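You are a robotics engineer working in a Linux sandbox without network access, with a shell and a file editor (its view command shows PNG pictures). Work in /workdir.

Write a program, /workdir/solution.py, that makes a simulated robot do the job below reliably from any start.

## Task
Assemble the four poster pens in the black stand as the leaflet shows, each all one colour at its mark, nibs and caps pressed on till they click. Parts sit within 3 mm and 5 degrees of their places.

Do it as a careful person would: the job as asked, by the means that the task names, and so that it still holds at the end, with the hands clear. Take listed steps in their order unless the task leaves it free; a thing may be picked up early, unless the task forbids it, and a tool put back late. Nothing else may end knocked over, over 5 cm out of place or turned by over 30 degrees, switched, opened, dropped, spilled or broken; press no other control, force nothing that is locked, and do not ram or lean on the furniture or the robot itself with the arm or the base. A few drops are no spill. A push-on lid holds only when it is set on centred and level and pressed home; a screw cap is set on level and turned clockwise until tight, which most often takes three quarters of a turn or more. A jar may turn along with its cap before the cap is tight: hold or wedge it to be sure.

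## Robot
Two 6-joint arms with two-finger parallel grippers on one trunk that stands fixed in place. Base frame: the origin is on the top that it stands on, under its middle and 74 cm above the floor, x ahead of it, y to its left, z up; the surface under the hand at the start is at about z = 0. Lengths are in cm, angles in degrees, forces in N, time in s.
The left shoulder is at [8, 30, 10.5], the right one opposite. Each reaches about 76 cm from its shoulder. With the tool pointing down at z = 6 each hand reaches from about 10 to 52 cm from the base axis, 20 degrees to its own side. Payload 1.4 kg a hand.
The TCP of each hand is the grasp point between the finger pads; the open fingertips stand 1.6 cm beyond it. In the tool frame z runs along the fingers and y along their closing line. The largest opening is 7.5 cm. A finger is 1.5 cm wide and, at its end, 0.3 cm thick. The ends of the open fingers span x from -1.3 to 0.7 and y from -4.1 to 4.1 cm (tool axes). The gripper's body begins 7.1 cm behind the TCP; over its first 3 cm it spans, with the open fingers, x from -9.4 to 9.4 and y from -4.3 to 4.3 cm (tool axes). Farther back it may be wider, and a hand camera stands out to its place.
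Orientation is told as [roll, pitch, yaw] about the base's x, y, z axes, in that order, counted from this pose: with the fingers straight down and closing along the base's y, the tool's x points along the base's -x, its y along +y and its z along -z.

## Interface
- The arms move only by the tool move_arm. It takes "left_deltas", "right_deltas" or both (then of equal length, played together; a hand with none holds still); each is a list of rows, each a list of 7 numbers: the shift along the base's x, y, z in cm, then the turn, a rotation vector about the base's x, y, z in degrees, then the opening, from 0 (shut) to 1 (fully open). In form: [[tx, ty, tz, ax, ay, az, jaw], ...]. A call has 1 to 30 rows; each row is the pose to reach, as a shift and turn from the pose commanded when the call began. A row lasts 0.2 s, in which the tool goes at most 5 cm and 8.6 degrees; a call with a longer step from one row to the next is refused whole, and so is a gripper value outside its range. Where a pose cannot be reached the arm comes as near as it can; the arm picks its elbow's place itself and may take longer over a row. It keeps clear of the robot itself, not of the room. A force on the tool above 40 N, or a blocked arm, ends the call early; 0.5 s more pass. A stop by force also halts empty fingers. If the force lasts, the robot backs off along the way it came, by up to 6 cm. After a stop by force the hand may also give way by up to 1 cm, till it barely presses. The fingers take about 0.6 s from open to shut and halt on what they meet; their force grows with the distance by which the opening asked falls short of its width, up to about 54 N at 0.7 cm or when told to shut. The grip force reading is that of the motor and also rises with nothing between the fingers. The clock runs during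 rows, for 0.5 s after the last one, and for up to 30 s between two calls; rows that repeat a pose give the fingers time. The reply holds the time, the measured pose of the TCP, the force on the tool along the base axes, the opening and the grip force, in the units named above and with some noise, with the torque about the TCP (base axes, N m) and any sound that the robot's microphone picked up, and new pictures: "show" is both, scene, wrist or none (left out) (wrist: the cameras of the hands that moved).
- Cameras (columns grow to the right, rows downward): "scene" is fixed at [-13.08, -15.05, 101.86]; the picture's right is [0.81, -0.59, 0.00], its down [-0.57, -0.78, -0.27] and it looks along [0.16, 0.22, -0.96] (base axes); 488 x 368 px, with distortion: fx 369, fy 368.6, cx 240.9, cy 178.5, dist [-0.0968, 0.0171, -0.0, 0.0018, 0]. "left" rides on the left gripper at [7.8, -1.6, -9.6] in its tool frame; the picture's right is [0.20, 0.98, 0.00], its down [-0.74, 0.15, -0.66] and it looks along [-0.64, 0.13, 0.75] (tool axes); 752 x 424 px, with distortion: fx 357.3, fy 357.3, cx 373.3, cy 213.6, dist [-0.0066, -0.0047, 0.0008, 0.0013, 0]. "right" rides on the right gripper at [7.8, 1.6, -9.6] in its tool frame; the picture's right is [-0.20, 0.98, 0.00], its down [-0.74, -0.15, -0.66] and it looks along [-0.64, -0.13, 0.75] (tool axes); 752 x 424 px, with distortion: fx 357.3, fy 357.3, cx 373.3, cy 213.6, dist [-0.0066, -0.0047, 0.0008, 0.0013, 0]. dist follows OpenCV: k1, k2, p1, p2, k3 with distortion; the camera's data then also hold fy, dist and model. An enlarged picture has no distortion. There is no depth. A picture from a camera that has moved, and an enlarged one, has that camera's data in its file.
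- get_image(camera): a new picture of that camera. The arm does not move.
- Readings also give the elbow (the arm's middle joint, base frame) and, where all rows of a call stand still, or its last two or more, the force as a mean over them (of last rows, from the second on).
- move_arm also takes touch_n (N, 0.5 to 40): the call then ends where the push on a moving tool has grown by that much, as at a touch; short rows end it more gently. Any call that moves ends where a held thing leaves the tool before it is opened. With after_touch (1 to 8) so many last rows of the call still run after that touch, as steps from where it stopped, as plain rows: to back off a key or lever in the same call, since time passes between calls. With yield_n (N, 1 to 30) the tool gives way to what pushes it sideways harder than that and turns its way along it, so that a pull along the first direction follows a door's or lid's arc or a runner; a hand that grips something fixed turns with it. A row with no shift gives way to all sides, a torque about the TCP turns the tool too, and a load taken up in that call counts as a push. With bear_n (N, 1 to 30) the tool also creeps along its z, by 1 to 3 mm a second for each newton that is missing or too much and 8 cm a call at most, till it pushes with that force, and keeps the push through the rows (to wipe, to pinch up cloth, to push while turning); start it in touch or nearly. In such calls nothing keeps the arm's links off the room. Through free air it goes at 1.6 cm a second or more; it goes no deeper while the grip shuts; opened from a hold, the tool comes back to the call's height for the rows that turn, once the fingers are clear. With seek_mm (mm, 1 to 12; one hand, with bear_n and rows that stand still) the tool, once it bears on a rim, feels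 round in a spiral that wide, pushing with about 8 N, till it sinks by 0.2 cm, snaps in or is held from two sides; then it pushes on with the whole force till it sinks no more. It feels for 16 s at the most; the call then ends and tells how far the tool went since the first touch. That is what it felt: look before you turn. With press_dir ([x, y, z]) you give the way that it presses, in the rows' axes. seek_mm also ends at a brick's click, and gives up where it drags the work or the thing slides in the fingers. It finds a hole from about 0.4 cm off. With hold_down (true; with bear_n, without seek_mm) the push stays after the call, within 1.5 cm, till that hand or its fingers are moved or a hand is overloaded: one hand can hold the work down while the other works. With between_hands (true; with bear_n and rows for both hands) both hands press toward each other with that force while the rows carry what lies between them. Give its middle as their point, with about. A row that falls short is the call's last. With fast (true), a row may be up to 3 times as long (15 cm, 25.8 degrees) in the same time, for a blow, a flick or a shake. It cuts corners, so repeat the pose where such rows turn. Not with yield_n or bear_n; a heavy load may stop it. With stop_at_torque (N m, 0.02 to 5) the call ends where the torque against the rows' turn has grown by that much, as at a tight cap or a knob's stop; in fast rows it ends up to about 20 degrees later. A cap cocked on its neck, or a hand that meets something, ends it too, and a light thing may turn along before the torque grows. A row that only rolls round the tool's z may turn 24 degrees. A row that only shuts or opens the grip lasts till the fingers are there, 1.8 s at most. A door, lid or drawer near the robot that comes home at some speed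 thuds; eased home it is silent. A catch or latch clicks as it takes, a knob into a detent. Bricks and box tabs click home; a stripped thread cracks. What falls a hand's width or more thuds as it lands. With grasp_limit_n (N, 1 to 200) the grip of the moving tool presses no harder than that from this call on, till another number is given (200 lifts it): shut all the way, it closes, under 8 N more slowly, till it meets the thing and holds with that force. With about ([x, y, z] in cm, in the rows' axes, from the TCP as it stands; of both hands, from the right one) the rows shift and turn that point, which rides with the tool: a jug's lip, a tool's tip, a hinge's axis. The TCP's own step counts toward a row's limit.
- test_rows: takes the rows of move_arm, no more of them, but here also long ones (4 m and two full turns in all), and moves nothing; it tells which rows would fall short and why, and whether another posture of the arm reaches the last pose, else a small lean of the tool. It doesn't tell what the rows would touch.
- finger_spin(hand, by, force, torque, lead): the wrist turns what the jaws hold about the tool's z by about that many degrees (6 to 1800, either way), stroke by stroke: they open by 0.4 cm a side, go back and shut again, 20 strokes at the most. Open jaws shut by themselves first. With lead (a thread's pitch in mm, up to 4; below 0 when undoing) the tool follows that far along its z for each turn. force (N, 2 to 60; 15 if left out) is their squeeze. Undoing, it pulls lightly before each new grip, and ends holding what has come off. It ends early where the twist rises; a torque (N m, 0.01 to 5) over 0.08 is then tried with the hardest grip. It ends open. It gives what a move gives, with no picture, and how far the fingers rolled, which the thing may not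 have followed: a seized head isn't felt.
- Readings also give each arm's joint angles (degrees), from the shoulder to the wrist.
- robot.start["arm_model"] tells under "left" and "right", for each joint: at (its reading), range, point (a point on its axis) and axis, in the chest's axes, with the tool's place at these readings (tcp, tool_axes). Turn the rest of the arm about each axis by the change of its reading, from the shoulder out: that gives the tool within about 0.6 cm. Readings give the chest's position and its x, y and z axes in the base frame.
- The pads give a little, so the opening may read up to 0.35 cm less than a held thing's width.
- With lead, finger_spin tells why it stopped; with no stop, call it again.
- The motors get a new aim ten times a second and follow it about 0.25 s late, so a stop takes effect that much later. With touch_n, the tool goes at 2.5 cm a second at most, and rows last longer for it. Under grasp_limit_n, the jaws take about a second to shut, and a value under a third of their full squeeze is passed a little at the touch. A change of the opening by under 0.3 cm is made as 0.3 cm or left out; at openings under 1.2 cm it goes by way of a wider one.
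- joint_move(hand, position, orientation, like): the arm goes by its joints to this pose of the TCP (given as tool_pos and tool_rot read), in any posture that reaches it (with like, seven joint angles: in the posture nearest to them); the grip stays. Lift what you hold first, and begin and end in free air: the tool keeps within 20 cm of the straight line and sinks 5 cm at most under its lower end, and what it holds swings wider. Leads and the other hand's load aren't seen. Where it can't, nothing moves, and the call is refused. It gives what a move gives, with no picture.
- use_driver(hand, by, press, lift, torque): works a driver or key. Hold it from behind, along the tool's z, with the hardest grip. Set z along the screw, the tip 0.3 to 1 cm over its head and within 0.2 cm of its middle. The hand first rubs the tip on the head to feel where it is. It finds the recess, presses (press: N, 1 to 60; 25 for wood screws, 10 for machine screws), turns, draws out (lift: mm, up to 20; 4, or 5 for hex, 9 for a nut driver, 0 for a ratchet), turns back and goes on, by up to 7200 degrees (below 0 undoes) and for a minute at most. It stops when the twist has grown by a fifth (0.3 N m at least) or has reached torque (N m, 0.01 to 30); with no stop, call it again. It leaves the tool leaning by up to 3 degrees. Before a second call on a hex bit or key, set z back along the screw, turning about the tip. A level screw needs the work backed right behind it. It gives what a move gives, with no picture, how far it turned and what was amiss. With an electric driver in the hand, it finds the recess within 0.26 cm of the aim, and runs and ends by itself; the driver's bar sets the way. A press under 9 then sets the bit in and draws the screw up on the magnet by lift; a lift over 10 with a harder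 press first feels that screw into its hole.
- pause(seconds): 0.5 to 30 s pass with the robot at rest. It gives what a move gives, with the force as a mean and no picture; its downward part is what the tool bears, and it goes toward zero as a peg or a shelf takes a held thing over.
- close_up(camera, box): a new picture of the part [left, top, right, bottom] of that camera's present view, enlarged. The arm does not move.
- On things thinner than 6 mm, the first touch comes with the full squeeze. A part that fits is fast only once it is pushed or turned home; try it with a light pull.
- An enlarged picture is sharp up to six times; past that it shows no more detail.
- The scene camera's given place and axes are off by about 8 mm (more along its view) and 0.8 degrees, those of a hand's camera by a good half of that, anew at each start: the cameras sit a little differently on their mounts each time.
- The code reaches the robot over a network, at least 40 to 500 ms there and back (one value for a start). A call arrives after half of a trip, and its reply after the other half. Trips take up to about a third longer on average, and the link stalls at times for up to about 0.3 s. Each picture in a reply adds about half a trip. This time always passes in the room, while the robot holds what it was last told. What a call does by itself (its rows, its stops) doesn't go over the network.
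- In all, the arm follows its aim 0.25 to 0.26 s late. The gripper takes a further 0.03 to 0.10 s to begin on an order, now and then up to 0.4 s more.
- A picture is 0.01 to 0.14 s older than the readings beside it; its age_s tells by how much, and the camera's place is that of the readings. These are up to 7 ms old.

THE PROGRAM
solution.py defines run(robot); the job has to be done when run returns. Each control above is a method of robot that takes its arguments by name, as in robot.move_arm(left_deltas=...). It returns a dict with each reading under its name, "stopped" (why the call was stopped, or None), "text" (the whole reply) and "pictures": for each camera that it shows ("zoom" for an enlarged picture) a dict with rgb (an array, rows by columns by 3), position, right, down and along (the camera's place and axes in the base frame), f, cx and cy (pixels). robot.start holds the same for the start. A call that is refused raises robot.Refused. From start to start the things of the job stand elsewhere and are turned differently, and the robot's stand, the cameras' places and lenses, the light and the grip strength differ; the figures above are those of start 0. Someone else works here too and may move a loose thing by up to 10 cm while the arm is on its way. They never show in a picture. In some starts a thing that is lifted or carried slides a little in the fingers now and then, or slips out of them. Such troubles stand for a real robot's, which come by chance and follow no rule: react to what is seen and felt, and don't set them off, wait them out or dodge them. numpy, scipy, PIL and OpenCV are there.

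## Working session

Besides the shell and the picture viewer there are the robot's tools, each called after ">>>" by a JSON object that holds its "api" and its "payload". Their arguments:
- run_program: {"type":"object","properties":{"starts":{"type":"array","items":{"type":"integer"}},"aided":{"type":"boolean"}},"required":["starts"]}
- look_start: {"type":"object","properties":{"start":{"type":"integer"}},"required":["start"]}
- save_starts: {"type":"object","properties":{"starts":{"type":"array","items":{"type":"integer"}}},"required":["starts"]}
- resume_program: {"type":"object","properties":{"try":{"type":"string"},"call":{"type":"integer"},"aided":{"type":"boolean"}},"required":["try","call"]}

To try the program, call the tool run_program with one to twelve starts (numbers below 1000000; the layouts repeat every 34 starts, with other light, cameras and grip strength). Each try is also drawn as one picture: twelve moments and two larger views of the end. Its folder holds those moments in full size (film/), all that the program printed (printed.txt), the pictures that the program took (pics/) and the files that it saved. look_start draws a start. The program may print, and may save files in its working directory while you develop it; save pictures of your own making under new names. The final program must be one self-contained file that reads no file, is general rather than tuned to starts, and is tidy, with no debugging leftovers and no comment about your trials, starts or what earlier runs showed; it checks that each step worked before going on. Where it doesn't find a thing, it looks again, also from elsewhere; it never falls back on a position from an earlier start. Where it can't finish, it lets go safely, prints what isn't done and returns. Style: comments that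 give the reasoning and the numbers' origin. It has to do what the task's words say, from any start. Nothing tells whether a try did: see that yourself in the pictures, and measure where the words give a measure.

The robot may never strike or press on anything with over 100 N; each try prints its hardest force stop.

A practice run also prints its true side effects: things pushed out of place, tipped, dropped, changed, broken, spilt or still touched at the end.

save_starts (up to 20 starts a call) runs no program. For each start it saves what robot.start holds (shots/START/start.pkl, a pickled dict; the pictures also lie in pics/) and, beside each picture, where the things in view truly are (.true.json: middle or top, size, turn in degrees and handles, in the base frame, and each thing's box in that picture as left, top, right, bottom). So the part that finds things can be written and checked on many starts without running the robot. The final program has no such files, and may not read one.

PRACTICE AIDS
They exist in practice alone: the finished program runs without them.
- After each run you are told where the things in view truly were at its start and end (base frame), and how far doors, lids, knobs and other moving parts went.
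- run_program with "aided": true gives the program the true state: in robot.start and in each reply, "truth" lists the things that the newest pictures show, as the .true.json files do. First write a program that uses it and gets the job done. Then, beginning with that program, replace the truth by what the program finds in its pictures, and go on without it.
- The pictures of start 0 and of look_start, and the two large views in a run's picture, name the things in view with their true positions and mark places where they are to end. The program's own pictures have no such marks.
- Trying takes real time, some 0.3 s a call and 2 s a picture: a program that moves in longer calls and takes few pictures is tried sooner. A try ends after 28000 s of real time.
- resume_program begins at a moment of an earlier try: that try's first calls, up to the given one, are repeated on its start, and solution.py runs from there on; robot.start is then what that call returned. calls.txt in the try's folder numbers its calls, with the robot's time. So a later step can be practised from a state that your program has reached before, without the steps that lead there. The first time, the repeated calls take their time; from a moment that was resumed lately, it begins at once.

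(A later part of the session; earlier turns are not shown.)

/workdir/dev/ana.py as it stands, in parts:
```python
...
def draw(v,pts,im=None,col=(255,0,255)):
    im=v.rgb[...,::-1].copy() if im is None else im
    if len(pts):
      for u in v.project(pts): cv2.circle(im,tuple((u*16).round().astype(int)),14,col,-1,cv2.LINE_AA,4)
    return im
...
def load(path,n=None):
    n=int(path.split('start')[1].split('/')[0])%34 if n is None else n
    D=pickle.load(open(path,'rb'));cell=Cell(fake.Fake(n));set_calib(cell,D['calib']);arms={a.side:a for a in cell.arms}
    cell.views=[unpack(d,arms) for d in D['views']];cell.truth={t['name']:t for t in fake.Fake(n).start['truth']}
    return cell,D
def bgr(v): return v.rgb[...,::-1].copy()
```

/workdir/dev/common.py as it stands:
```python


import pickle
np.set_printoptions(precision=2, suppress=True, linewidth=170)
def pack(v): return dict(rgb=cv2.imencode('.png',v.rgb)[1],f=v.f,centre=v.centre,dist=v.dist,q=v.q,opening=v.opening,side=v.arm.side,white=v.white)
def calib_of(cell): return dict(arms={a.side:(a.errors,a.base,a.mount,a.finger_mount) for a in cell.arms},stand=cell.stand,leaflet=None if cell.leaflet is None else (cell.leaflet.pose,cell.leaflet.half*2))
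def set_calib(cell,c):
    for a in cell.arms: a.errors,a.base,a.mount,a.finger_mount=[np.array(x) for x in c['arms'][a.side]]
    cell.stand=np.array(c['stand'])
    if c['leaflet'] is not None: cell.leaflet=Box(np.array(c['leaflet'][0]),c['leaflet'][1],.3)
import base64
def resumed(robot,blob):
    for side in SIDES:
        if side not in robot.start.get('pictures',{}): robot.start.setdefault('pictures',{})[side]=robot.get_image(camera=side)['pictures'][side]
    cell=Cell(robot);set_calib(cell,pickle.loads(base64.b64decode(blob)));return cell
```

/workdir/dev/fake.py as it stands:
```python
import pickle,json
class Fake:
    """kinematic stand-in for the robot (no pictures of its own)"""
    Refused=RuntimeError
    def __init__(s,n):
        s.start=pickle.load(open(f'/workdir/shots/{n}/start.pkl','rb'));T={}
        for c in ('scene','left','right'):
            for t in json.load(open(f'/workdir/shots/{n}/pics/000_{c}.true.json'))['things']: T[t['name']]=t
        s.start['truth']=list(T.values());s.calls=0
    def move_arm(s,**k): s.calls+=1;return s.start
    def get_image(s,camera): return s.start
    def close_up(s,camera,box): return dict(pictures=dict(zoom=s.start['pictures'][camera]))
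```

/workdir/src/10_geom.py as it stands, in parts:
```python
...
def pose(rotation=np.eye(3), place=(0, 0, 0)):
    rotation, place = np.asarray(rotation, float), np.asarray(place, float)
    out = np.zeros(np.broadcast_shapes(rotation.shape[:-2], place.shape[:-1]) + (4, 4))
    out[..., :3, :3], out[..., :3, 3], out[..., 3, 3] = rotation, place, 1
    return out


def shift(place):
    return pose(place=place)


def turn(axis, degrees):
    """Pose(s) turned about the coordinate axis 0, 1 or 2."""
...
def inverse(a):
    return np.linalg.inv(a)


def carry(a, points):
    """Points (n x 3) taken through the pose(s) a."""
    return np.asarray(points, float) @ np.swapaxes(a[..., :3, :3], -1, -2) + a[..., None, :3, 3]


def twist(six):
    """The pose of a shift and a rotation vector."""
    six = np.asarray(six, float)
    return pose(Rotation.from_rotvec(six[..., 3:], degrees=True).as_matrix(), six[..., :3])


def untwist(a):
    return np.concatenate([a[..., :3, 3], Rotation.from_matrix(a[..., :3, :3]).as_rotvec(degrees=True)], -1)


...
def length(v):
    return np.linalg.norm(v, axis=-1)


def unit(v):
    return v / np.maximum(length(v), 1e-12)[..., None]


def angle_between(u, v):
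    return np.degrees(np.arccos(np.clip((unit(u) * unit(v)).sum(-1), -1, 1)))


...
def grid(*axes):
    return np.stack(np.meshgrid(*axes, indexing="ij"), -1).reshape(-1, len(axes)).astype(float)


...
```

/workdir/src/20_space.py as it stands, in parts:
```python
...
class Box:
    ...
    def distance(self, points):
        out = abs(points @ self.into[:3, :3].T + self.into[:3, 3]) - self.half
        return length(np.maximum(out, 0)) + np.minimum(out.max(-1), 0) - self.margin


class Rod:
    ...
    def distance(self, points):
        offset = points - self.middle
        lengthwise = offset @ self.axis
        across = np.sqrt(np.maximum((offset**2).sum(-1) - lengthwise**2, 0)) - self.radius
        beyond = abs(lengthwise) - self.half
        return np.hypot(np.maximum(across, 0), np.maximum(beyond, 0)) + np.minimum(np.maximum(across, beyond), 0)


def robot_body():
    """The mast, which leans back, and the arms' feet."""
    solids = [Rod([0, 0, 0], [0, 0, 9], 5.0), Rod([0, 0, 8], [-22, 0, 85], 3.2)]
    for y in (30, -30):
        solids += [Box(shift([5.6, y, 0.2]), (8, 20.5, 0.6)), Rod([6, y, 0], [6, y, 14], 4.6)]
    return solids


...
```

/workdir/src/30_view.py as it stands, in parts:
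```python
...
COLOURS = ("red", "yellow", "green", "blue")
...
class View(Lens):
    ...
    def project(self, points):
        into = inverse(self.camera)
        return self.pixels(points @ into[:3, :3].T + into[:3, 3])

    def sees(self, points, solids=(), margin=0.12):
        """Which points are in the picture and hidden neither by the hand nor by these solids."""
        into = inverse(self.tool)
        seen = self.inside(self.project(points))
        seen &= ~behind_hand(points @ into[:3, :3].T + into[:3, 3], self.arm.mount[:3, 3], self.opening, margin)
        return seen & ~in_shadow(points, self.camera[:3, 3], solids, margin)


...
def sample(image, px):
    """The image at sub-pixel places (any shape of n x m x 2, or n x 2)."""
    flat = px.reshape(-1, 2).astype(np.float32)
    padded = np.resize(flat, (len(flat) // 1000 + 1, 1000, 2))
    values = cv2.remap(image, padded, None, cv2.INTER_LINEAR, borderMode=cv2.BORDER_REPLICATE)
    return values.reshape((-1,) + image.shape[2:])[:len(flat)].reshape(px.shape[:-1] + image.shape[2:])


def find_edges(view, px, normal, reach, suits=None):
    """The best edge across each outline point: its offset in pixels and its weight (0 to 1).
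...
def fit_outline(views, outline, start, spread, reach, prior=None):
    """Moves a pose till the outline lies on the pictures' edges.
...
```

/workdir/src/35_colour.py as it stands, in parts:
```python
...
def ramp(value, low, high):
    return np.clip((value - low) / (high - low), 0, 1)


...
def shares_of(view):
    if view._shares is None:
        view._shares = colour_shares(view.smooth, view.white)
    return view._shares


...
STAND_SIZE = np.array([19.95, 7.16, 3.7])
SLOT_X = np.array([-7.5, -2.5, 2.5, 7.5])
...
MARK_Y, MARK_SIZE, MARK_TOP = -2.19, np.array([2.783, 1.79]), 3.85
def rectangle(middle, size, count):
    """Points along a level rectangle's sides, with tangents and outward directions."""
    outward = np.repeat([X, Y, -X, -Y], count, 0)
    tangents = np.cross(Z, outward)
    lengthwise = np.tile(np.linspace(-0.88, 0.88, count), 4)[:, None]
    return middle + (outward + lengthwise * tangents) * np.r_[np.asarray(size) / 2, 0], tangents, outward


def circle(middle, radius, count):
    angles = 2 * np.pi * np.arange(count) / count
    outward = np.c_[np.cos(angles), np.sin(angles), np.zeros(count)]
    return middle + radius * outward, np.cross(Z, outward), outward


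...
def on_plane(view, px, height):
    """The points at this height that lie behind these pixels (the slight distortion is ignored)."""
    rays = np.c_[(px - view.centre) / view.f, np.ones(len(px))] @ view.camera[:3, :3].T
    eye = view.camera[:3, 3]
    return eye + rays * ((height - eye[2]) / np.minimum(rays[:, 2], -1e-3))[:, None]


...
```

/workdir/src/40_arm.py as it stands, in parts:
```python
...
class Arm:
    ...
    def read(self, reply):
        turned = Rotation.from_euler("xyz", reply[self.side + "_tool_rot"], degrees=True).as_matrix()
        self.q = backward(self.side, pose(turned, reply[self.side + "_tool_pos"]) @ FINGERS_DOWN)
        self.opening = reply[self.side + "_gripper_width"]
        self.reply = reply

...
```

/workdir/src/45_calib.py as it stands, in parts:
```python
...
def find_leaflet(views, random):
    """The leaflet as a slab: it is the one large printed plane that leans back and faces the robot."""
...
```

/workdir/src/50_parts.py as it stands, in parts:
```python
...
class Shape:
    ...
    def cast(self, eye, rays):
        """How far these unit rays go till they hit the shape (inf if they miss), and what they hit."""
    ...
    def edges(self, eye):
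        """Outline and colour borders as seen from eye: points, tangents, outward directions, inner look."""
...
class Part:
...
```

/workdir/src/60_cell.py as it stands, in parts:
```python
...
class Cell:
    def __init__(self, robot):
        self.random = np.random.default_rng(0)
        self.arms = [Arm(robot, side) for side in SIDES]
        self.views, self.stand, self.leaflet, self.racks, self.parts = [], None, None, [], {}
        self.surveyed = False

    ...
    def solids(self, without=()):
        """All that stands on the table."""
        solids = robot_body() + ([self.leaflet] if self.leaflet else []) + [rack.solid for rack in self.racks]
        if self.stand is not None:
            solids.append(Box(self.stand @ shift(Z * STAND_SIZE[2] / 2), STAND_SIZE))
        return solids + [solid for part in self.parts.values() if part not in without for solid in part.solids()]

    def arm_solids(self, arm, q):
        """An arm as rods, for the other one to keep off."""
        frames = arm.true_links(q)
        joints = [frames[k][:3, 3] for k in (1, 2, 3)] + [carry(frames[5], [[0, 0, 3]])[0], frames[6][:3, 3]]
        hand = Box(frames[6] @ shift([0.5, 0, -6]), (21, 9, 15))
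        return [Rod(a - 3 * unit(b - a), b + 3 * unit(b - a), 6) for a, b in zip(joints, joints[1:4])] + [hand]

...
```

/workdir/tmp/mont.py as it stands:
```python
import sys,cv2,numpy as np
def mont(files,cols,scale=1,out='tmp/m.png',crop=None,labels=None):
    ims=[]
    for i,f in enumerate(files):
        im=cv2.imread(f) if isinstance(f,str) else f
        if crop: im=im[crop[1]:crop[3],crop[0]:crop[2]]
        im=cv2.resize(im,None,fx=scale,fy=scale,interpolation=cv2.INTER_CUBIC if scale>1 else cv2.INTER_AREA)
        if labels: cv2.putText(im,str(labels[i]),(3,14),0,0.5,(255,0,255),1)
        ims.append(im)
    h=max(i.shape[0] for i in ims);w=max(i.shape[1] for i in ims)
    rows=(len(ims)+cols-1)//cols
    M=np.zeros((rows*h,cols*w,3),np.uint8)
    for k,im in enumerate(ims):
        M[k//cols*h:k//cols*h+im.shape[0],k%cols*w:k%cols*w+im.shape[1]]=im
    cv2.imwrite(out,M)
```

View /workdir/tmp/m1.png

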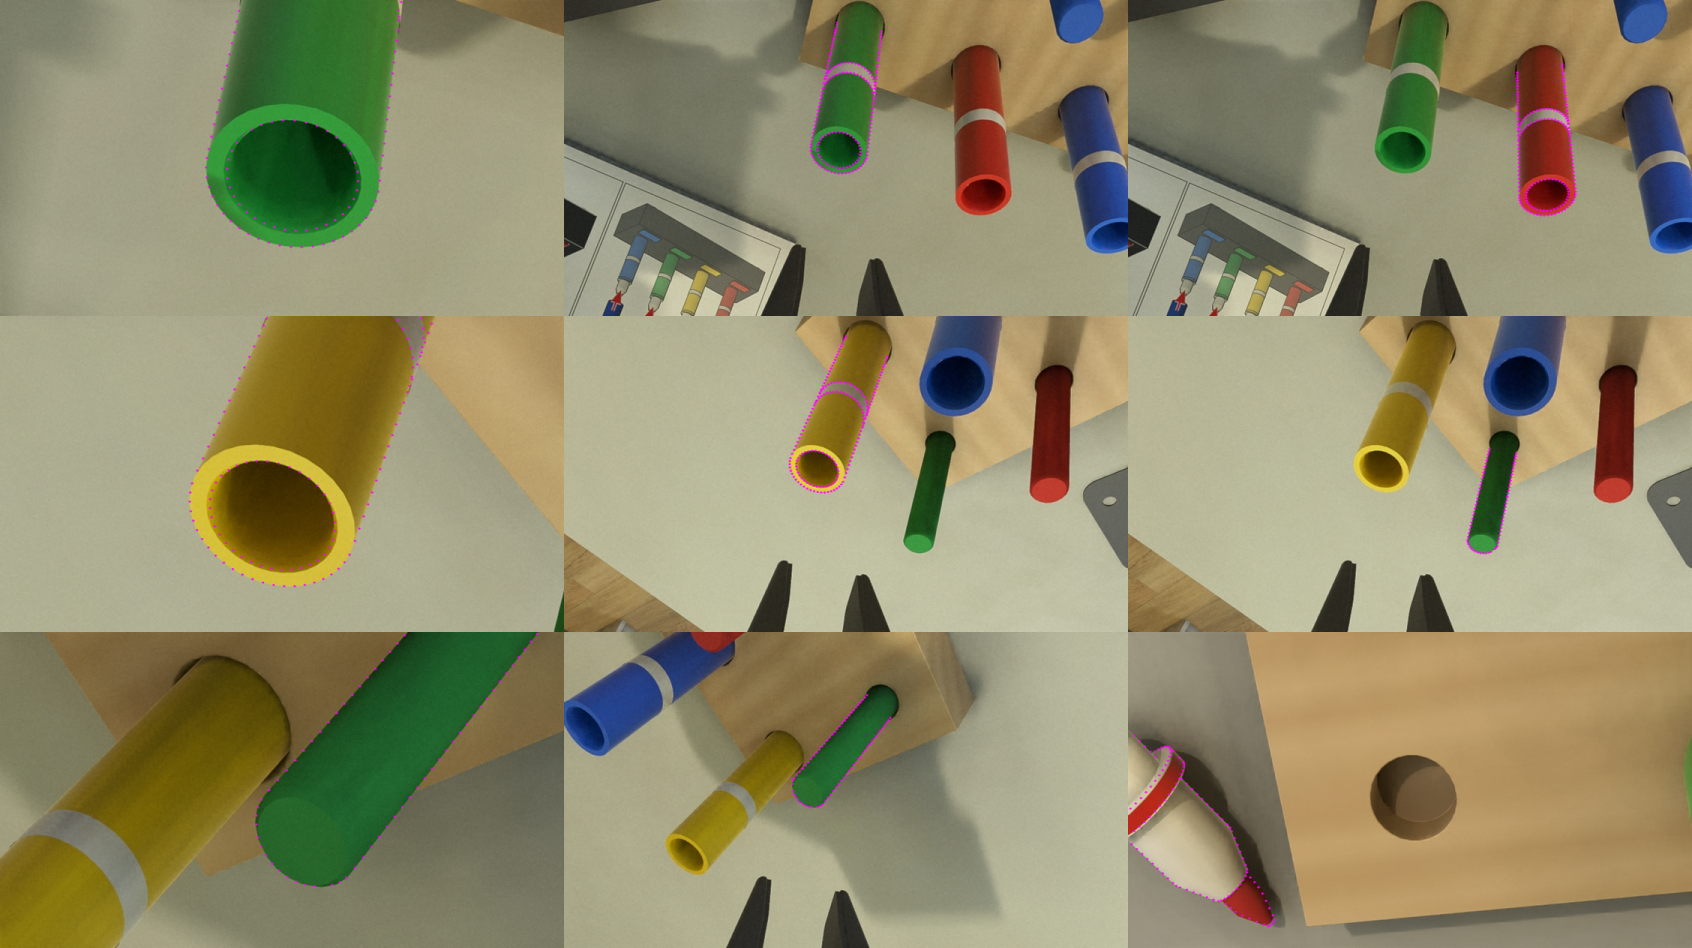

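```bash
cd /workdir && cat > src/55_find.py <<'E'

# ------------------------------------------------------------------------------------------------
# Finding racks and parts anywhere on the table. Each picture votes for the colours of the cells of
# a lattice; shapes are tried against the votes, and the best tries against the pictures' edges.
# ------------------------------------------------------------------------------------------------

CELL, LATTICE_CORNER, LATTICE = 0.25, np.array([2.0, -40.0, 0.25]), np.array([160, 520, 40])
RACK_SIZE, RACK_HEIGHTS = np.array([19.0, 9.5]), (1.4, 2.4)
PEG_PLACES, PEG_RADIUS, PEG_HEIGHT = grid(SLOT_X, [-2.6, 2.6], [0]), 0.6, 0.8


def open_pixels(view, solids):
    """1 where the picture shows the table or what is on it, 0 where the hand or a solid is in the way."""
    width, height = view.size // 4
    floor = on_plane(view, grid(np.arange(height), np.arange(width))[:, ::-1] * 4 + 1.5, 0.3)
    near = length(floor - view.camera[:3, 3]) < 80
    near[near] = view.sees(floor[near], solids, 0.25)
    return cv2.resize(near.reshape(height, width).astype(np.float32), tuple(view.size))


def votes(views, images, heights):
    """The mean of the pictures' images (last channel: weight) over the lattice's layers at these heights."""
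    total = np.zeros((len(heights), *LATTICE[:2], images[0].shape[2]), np.float32)
    places = grid(*map(np.arange, LATTICE[:2]), [0]) * CELL + LATTICE_CORNER
    for view, image in zip(views, images):
        into, (fx, fy), (cx, cy) = inverse(view.camera), view.f, view.centre
        lines = (places - view.camera[:3, 3]).reshape(*LATTICE[:2], 3)
        # Near views from above count most: they are sharpest and least blocked.
        worth = np.minimum(view.zoom * 25 / length(lines), 1.5) ** 2 * ramp(-unit(lines)[..., 2], 0.3, 0.8)
        worth = np.float32(worth * (lines @ view.camera[:3, 2] > 8))[..., None]
        for layer, height in zip(total, heights):
            plane = np.c_[into[:3, 1] * CELL, into[:3, 0] * CELL, carry(into, [[*LATTICE_CORNER[:2], height]])[0]]
            layer += worth * cv2.warpPerspective(image, np.array([[fx, 0, cx], [0, fy, cy], [0, 0, 1]]) @ plane,
                                                 tuple(LATTICE[1::-1]), flags=cv2.INTER_LINEAR | cv2.WARP_INVERSE_MAP)
    return total[..., :-1] / (total[..., -1:] + 0.15)


def wood_share(rgb, white):
    balanced = np.asarray(rgb, np.float32) / np.float32(white) / 255
    hsv = cv2.cvtColor(balanced.reshape(-1, 1, 3), cv2.COLOR_RGB2HSV).reshape(balanced.shape)
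    return ramp(abs(hsv[..., 0] - 28), 22, 14) * ramp(hsv[..., 1], 0.13, 0.24) * ramp(hsv[..., 1], 0.7, 0.58)


class Rack:
    def __init__(self, top):
        self.top, self.height = top, top[2, 3]
        self.solid = Box(top @ shift(-Z * self.height / 2), (*RACK_SIZE, self.height))

    def under(self, points):
        return (abs(carry(inverse(self.top), points)[..., :2]) < RACK_SIZE / 2).all(-1)


def rack_outline(height):
    def outline(view, at):
        points, tangents, outward = rectangle([0, 0, 0], RACK_SIZE, 30)
        points[((carry(inverse(at), view.camera[None, :3, 3]) - points) * outward).sum(1) > 0, 2] = -height
        seen = view.sees(carry(at, points))

        def suits(inner, outer):
            return wood_share(inner, view.white) * (1 - 0.7 * wood_share(outer, view.white))

        return points[seen], tangents[seen], outward[seen], suits

    return outline


def find_racks(views, solids):
    """The two wooden rectangles, each with the height at which its edges agree best."""
    images = []
    for view in views:
        weight = open_pixels(view, solids) * (1 - shares_of(view).max(-1))
        images.append(np.dstack([wood_share(view.smooth, view.white) * weight, weight]).astype(np.float32))
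    wood = votes(views, images, [np.mean(RACK_HEIGHTS)])[0, ..., 0]
    places, headings, scores = grid(*[np.arange(-48, 49) * CELL] * 2, [0]), np.arange(-180, 0, 3), []
    for heading in headings:
        out = (abs(carry(turn(2, -heading), places)[:, :2]) - RACK_SIZE / 2).max(1).reshape(97, 97)
        inner, border = out < 0, (out > 0.3) & (out < 1.5)
        scores.append(cv2.filter2D(wood, -1, inner / inner.sum() - border / border.sum(), borderType=cv2.BORDER_CONSTANT))
    scores, racks = np.array(scores), []
    while len(racks) < 2 and scores.max() > 0.25:
        k, i, j = np.unravel_index(scores.argmax(), scores.shape)
        scores[:, max(i - 60, 0):i + 60, max(j - 60, 0):j + 60] = 0
        middle = (LATTICE_CORNER + np.array([i, j, 0]) * CELL) * [1, 1, 0]
        near = best_views(views, middle + grid([-3, 3], [-3, 3], [2]), solids, 6)
        fits = [fit_outline(near, rack_outline(height), shift(middle + height * Z) @ turn(2, headings[k]),
                            [1, 1, 0.01, 0.01, 0.01, 4], 0.8) for height in RACK_HEIGHTS]
        racks.append(Rack(max(fits, key=lambda fit: fit.found).pose))
    return racks


def best_views(views, points, solids, count):
    """The views that show these points largest."""
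    worth = [view.sees(points, solids).mean() ** 2 * view.f[0] / length(points[0] - view.camera[:3, 3]) for view in views]
    return [views[k] for k in np.argsort(worth)[::-1][:count] if worth[k] > 0.3 * max(worth)]


def likeness(views, part, at, solids):
    """How well the part's colour fills its outline at this pose, and no more than that (0 to 1)."""
    shape, common, expected, present = part.shape, 0.0, 0.0, 0.0
    for view in views:
        eye = carry(inverse(at), view.camera[None, :3, 3])[0]
        sight = unit(shape.length / 2 * Z - eye)
        across = unit(np.cross(sight, Z))
        lengthwise = np.cross(across, sight)
        half = shape.length / 2 * lengthwise[2] + shape.radius * abs(sight[2]) + 0.7
        probes = grid(np.linspace(-half, half, 44), np.linspace(-1, 1, 18) * (shape.radius + 0.5))
        rays = unit(shape.length / 2 * Z + probes @ [lengthwise, across] - eye)
        far, looks = shape.cast(eye, rays)
        # Rays that miss the part are followed to where they pass its axis.
        passing = (eye[2] * rays[:, 2] * rays[:, 2] - eye @ rays.T * rays[:, 2]) / np.maximum(1 - rays[:, 2] ** 2, 1e-6)
        beside = (np.clip(eye[2] + passing - eye[2] * rays[:, 2] ** 2 * 0, 0, shape.length)[:, None] * Z - eye)
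        points = carry(at, eye + rays * np.where(looks == AIR, (beside * rays).sum(1), far)[:, None])
        seen = view.sees(points, solids, 0.06) & (looks != MOUTH)
        own = sample(shares_of(view), view.project(points))[:, part.colour] * seen
        common, expected = common + own @ (looks == TINTED), expected + (seen & (looks == TINTED)).sum()
        present += own.sum()
    return 2 * common / (expected + present + 10)


def resting_tilt(shape):
    """A nib lies on its collar and shoulder, with the tip 9 degrees down."""
    return 99 if shape is NIB else 90


def guesses(part, volume, support, count):
    """The poses, upright or lying, that suit the votes for the part's colour best."""
    shape = part.shape
    stations = np.arange(0.3, shape.length - 0.1, 0.3)
    looks = shape.looks[np.searchsorted(shape.z, stations) - 1]
    tinted = stations[looks == TINTED]
    inner = tinted[:, None] * Z if shape is not NIB else np.array([[0, 0, 3.3], [0, 0, 3.6], [0, 0.7, 0.95], [0, -0.7, 0.95]])
    outer = np.vstack([circle(z * Z, shape.radius + 0.5, 6)[0] for z in np.linspace(0.3, 0.9, 3) * shape.length]
                      + [[-0.7 * Z] * 2, [(shape.length + 0.7) * Z] * 4, np.repeat(stations[looks == WHITE], 2)[:, None] * Z])
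    anchor = inner[-2] if shape is not NIB else inner[0]
    cells = np.argwhere(volume > 0.3)
    cells = cells[np.argsort(-volume[tuple(cells.T)])[:6000]]
    places = cells * CELL + LATTICE_CORNER
    above = places[:, 2] - support(places)

    def voted(points):
        index = np.clip(np.rint((points - LATTICE_CORNER) / CELL).astype(int), 0, LATTICE - 1)
        return volume[index[..., 0], index[..., 1], index[..., 2]]

    options = []
    for tilt, heading in [(0, 0), (180, 0)] + list(itertools.product((resting_tilt(shape), 70, 120), range(0, 360, 15))):
        attitude = turn(2, heading) @ turn(1, tilt) @ shift(-anchor)
        lowest = carry(attitude, [0 * Z, shape.length * Z])[:, 2].min() - shape.radius * np.sin(np.radians(tilt))
        # Upright parts may stand in holes up to 3.2 cm deep; lying ones may lean on something.
        resting = places[(above + lowest < 0.5) & (above + lowest > (-3.4 if tilt == 0 else -1.8)) & (places[:, 2] + lowest > -0.9)]
        if len(resting):
            inside = resting[:, None] + carry(attitude, inner)
            hidden = inside[..., 2] < support(inside) - 0.1
            score = (voted(inside) * ~hidden).sum(1) / np.maximum((~hidden).sum(1), 0.6 * len(inner))
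            score -= 1.3 * voted(resting[:, None] + carry(attitude, outer)).mean(1) + 0.05 * (tilt in (70, 120, 180))
            options += [(score[k], shift(resting[k]) @ attitude) for k in np.argsort(-score)[:40:4]]
    chosen = []
    for score, at in sorted(options, key=lambda option: -option[0]):
        ends = carry(at, [0 * Z, shape.length * Z])
        if score > 0.1 and len(chosen) < count and all(length(ends - other).max() > 1.6 for other, _ in chosen):
            chosen.append((ends, at))
    return [at for _, at in chosen]


def find_parts(parts, views, screens, solids, support):
    """Sets the poses of those parts that the views show. screens hide the table; solids() is all known so far."""
    weights = [open_pixels(view, screens) for view in views]
    heights = LATTICE_CORNER[2] + CELL * np.arange(LATTICE[2])
    volume = votes(views, [np.dstack([shares_of(v) * w[..., None], w]) for v, w in zip(views, weights)], heights)
    volume = np.ascontiguousarray(volume.transpose(3, 1, 2, 0))
    for part in sorted(parts, key=lambda part: SHAPES.index(part.shape) if part.shape is not NIB else 9):
        others, own = solids(), volume[part.colour]
        cells = np.argwhere(own > 0.15)
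        for solid in others:  # what is explained already casts no vote
            own[tuple(cells[solid.distance(cells * CELL + LATTICE_CORNER) < (0.5 if isinstance(solid, Rod) else -0.2)].T)] = 0
        best = 0.35 if part.shape is NIB else 0.6
        for guess in guesses(part, own, support, 4):
            near = best_views(views, carry(guess, np.linspace(0.3, 1, 5)[:, None] * part.shape.length * Z), others, 4)
            lean = 2 if guess[2, 2] > 0.99 else 10
            fit = fit_outline(near, part.outline(others), guess, [0.6] * 3 + [lean, lean, 0.01], 0.5)
            score = likeness(near, part, fit.pose, others) + 0.3 * (fit.found - 0.6)
            if score > best:
                best, part.pose, part.score = score, fit.pose, score
            if best > 0.97:
                break
E
python3 - <<'E'
s=open('/workdir/src/55_find.py').read()
a=s.index("        # Rays that miss");b=s.index("        seen = view.sees(points, solids, 0.06) & (looks")
s=s[:a]+'''        # Rays that miss the part are followed to where they pass its axis.
        passing = eye[2] - rays[:, 2] * (rays[:, :2] @ eye[:2]) / np.maximum(1 - rays[:, 2] ** 2, 1e-6)
        beside = ((np.clip(passing, 0, shape.length)[:, None] * Z - eye) * rays).sum(1)
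        points = carry(at, eye + rays * np.where(looks == AIR, beside, far)[:, None])
'''+s[b:]
open('/workdir/src/55_find.py','w').write(s)
s=open('/workdir/src/60_cell.py').read()
s=s.replace('''        self.views, self.stand, self.leaflet, self.racks, self.parts = [], None, None, [], {}
''','''        self.views, self.stand, self.leaflet, self.racks = [], None, None, []
        self.parts = {(shape, colour): Part(shape, colour) for shape in SHAPES for colour in range(4)}
''')
s=s.replace('''    def arm_solids(self''','''    def screens(self):
        """What hides the table, or shows the pens' colours without being a part."""
        marks = [Box(self.stand @ shift([0, MARK_Y, MARK_TOP]), (18, 2, 0.1))]
        return robot_body() + marks + ([self.leaflet] if self.leaflet else [])

    def support(self, points):
        """The height of the surface under these points."""
        on_stand = (abs(carry(inverse(self.stand), points)[..., :2]) < STAND_SIZE[:2] / 2).all(-1)
        return np.max([on_stand * STAND_SIZE[2]] + [rack.under(points) * rack.height for rack in self.racks], 0)

    def arm_solids(self''')
open('/workdir/src/60_cell.py','w').write(s)
E
cat > tmp/t11.py <<'E'
exec(open('dev/ana.py').read())
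c,D=load(sys.argv[1]);t=time.time()
if c.leaflet is None: c.leaflet=find_leaflet(c.views,c.random)
c.racks=find_racks(c.views,c.screens());print([untwist(r.top) for r in c.racks],time.time()-t)
find_parts(list(c.parts.values()),c.views,c.screens(),c.solids,c.support);print(time.time()-t)
T=c.truth;st=[x for k,x in T.items() if 'stand' in k];off=(c.stand[:3,3]-st[0]['centre'])*[1,1,0] if st else 0
for p in c.parts.values():
    tr=[x for k,x in T.items() if k.startswith(COLOURS[p.colour]) and k.endswith(p.shape.name)]
    if p.pose is None: print(p.name,'NONE',tr and tr[0]['centre']);continue
    m=carry(p.pose,[p.shape.length/2*Z])[0]-off
    print('%-14s %.2f'%(p.name,p.score),m,'tilt %.0f'%angle_between(p.pose[:3,2],Z),*([m-tr[0]['centre'],tr[0]['tilt']] if tr else []))
ims=[]
for v in c.views[-6:]:
    im=bgr(v)
    for p in c.parts.values():
        if p.pose is not None: draw(v,carry(p.pose,p.outline(c.solids([p]))(v,p.pose)[0])[::2],im)
    for r in c.racks: draw(v,carry(r.top,rack_outline(r.height)(v,r.top)[0]),im,(255,255,0))
    ims.append(im)
mont(ims,2,1,'tmp/m1.png')
E
python3 tmp/t11.py runs/010_start17/survey.pkl;python3 tmp/t11.py runs/010_start9/survey.pkl
```

```text
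[array([ 19.78, -11.1 ,   1.4 ,  -0.  ,  -0.  , -89.72]), array([ 19.78,  36.14,   2.4 ,   0.  ,   0.  , -89.98])] 4.2208571434021
30.103029489517212
red barrel NONE [21.6, 33.0, 5.2]
yellow barrel  0.60 [21.57 43.13  8.22] tilt 177 [-0.03  0.13  3.02] 0
green barrel NONE [21.6, 28.0, 5.2]
blue barrel    0.63 [21.61 38.35  6.03] tilt 179 [0.01 0.35 0.83] 0
red core       1.01 [16.38 38.33  4.61] tilt 1 [-0.02  0.33  0.01] 0
yellow core    1.03 [16.46 28.08  4.65] tilt 0 [0.06 0.08 0.05] 0
green core     0.96 [16.37 43.31  4.68] tilt 1
blue core      1.01 [16.38 33.33  4.52] tilt 1 [-0.02  0.33 -0.08] 0
red nib NONE [12.3, -19.6, 0.7]
yellow nib NONE [16.4, -9.0, 2.7]
green nib      0.51 [16.36 -3.99  2.73] tilt 1 [-0.04  0.01  0.03] 0
blue nib       0.59 [ 16.38 -13.99   2.68] tilt 1 [-0.02  0.01 -0.02] 0
red cap        0.63 [21.65 -3.8   2.  ] tilt 139 [ 0.05  0.2  -1.4 ] 0
yellow cap NONE [21.6, -14.0, 3.4]
green cap      0.95 [ 21.67 -19.08   3.31] tilt 2 [ 0.07 -0.08 -0.09] 0
blue cap       0.96 [21.63 -8.96  3.31] tilt 1 [ 0.03  0.04 -0.09] 0
[array([ 18.9 ,  18.47,   1.4 ,   0.  ,   0.  , -89.63]), array([ 18.75,  65.78,   2.4 ,   0.  ,   0.  , -88.91])] 3.9417123794555664
29.398467540740967
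red barrel NONE [21.6, 63.0, 5.2]
yellow barrel NONE [21.6, 73.0, 5.2]
green barrel NONE [21.6, 58.0, 5.2]
blue barrel    0.67 [21.35 67.95  5.44] tilt 178 [-0.25 -0.05  0.24] 0
red core       0.92 [16.01 68.09  4.58] tilt 179 [-0.39  0.09 -0.02] 0
yellow core    0.94 [16.32 58.    4.56] tilt 1 [-0.08 -0.   -0.04] 0
green core     0.84 [15.98 73.05  4.64] tilt 0 [-0.42  0.05  0.04] 0
blue core      0.91 [16.31 63.11  4.54] tilt 180 [-0.09  0.11 -0.06] 0
red nib        0.43 [16.63 11.09  2.48] tilt 1 [ 0.23  0.09 -0.22] 0
yellow nib     0.41 [14.74 24.18  1.04] tilt 74 [ 1.74  1.88 -0.26] 71
green nib NONE [17.5, 29.3, 0.7]
blue nib NONE []
red cap        0.88 [23.82 27.67  2.52] tilt 93 [ 0.22 -0.03  0.12] 89
yellow cap     0.90 [23.57 16.02  2.31] tilt 88 [ 0.07 -0.18 -0.09] 92
green cap      0.78 [26.43  5.89  1.49] tilt 122 [0.73 0.09 0.49] 90
blue cap       0.92 [20.79 22.86  2.16] tilt 89 [ 0.19  0.06 -0.24] 90
```

View /workdir/tmp/m1.png

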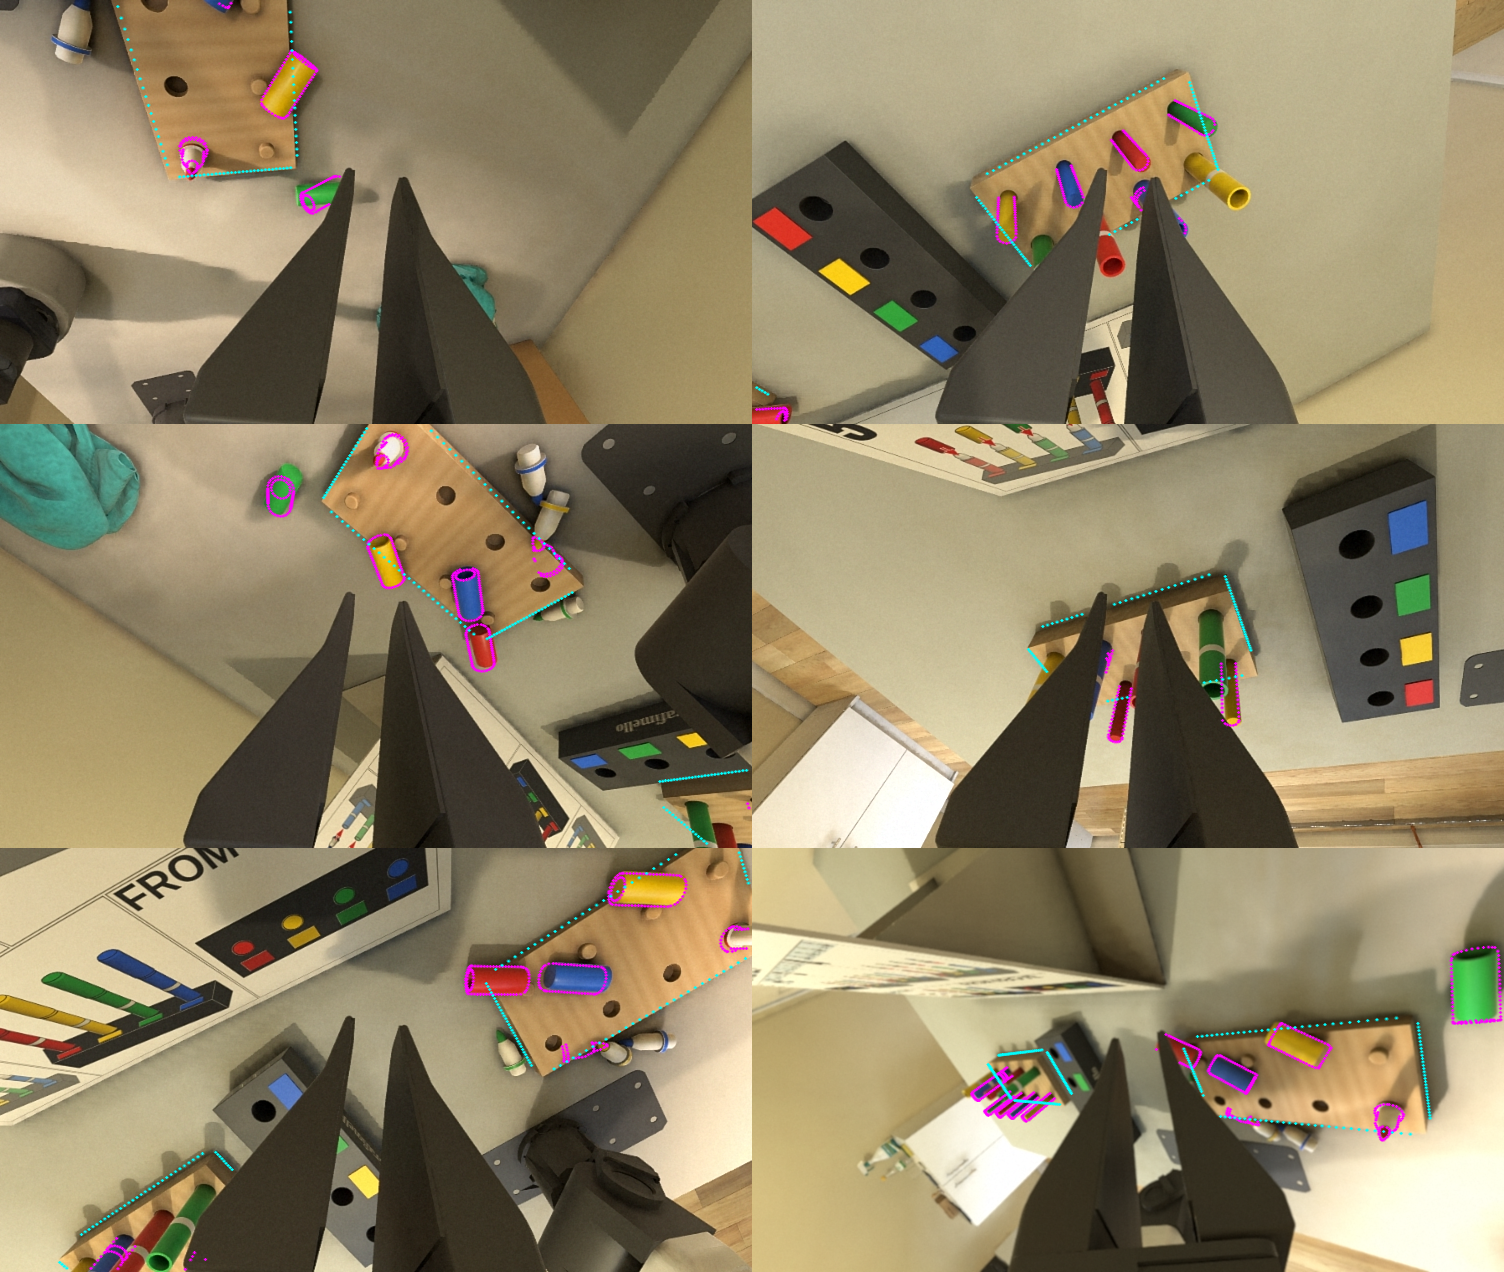

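```bash
cd /workdir && cat >> dev/ana.py <<'E'
def fit_params(setg,g,items,its=4,reach=2.5,prior=None,show=True):
    """items: [view, outline factory, pose, prior pose, spread]; per-view poses are free within spread"""
    g=np.array(g,float);n=len(g);g0=g.copy()
    for it in range(its):
        H=np.diag(1/np.array(prior if prior is not None else [1.]*n)**2);b=H@(g0-g);rs=[];fo=[]
        for s in items:
            v,mk,at,pr,sp=s;setg(g);f=fit_outline([v],mk(),at,sp,0.12 if it<2 else .03,pr);at=s[2]=f.pose;fo.append(f.found)
            P,T,O,suits=mk()(v,at)
            if not len(P): continue
            px=v.project(carry(at,P));nn=unit(v.project(carry(at,P+.01*T))-px)[:,::-1]*[1,-1];nn*=np.sign(((v.project(carry(at,P+.01*O))-px)*nn).sum(1))[:,None]
            r=reach*(3 if it<2 else 1);m,w=find_edges(v,px,nn,r,suits);J=[]
            try:
                for k in range(n):
                    setg(g+1e-6*np.eye(n)[k]);J.append(((v.project(carry(at,mk()(v,at)[0]))-px)*nn).sum(1)/1e-6)
            except ValueError: continue
            for k in range(6): J.append(((v.project(carry(at@twist(1e-4*np.eye(6)[k]),P))-px)*nn).sum(1)/1e-4)
            J=np.array(J).T;w=w/(1+(m/(.3*r))**2)**2/2.25;A=(J.T*w)@J;c=(J.T*w)@m;S=np.diag(1/np.array(sp,float)**2);A[n:,n:]+=S;c[n:]-=S@untwist(inverse(pr)@at)
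            K=A[:n,n:]@np.linalg.inv(A[n:,n:]);H=H+A[:n,:n]-K@A[n:,:n];b=b+c[:n]-K@c[n:];rs.append(np.median(abs(m)))
        g=g+np.linalg.solve(H,b)
    setg(g)
    if show: print(len(rs),np.round(g,3).tolist(),'+-',np.round(np.sqrt(np.diag(np.linalg.inv(H))),3).tolist(),'res %.2f found %.2f'%(np.mean(rs),np.mean(fo)))
    return g
E
cat > tmp/t12.py <<'E'
exec(open('dev/ana.py').read())
RACK_SIZE=np.array([19.,10])
for which in (0,1):
  items=[];Hh=[1.4,2.4][which]
  for n in (17,9):
    c,D=load(f'runs/010_start{n}/survey.pkl');c.leaflet=c.leaflet or find_leaflet(c.views,c.random)
    r=sorted(find_racks(c.views,c.screens()),key=lambda r:r.height)[which]
    for v in best_views(c.views,carry(r.top,grid([-8,8],[-4,4],[0])),c.screens(),7): items.append([v,lambda:rack_outline(Hh),r.top,r.top,[.4,.4,.15,.3,.3,1]])
  def setg(g):
    global RACK_SIZE,Hh;RACK_SIZE=g[:2];Hh=g[2]
  fit_params(setg,[19,10,Hh],items,6);print([round(fit_outline([s[0]],s[1](),s[2],s[4],.03).found,2) for s in items])
E
python3 tmp/t12.py
```

```text
12 [19.031, 9.873, 1.403] +- [0.049, 0.038, 0.119] res 0.36 found 0.66
[np.float64(0.74), np.float64(0.88), np.float64(0.66), np.float64(0.65), np.float64(0.58), np.float64(0.43), np.float64(0.71), np.float64(0.55), np.float64(0.55), np.float64(0.59), np.float64(0.76), np.float64(0.85)]
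14 [18.997, 9.962, 2.292] +- [0.058, 0.041, 0.094] res 0.96 found 0.58
[np.float64(0.56), np.float64(0.5), np.float64(0.77), np.float64(0.77), np.float64(0.75), np.float64(0.52), np.float64(0.53), np.float64(0.71), np.float64(0.32), np.float64(0.67), np.float64(0.68), np.float64(0.67), np.float64(0.18), np.float64(0.42)]
```

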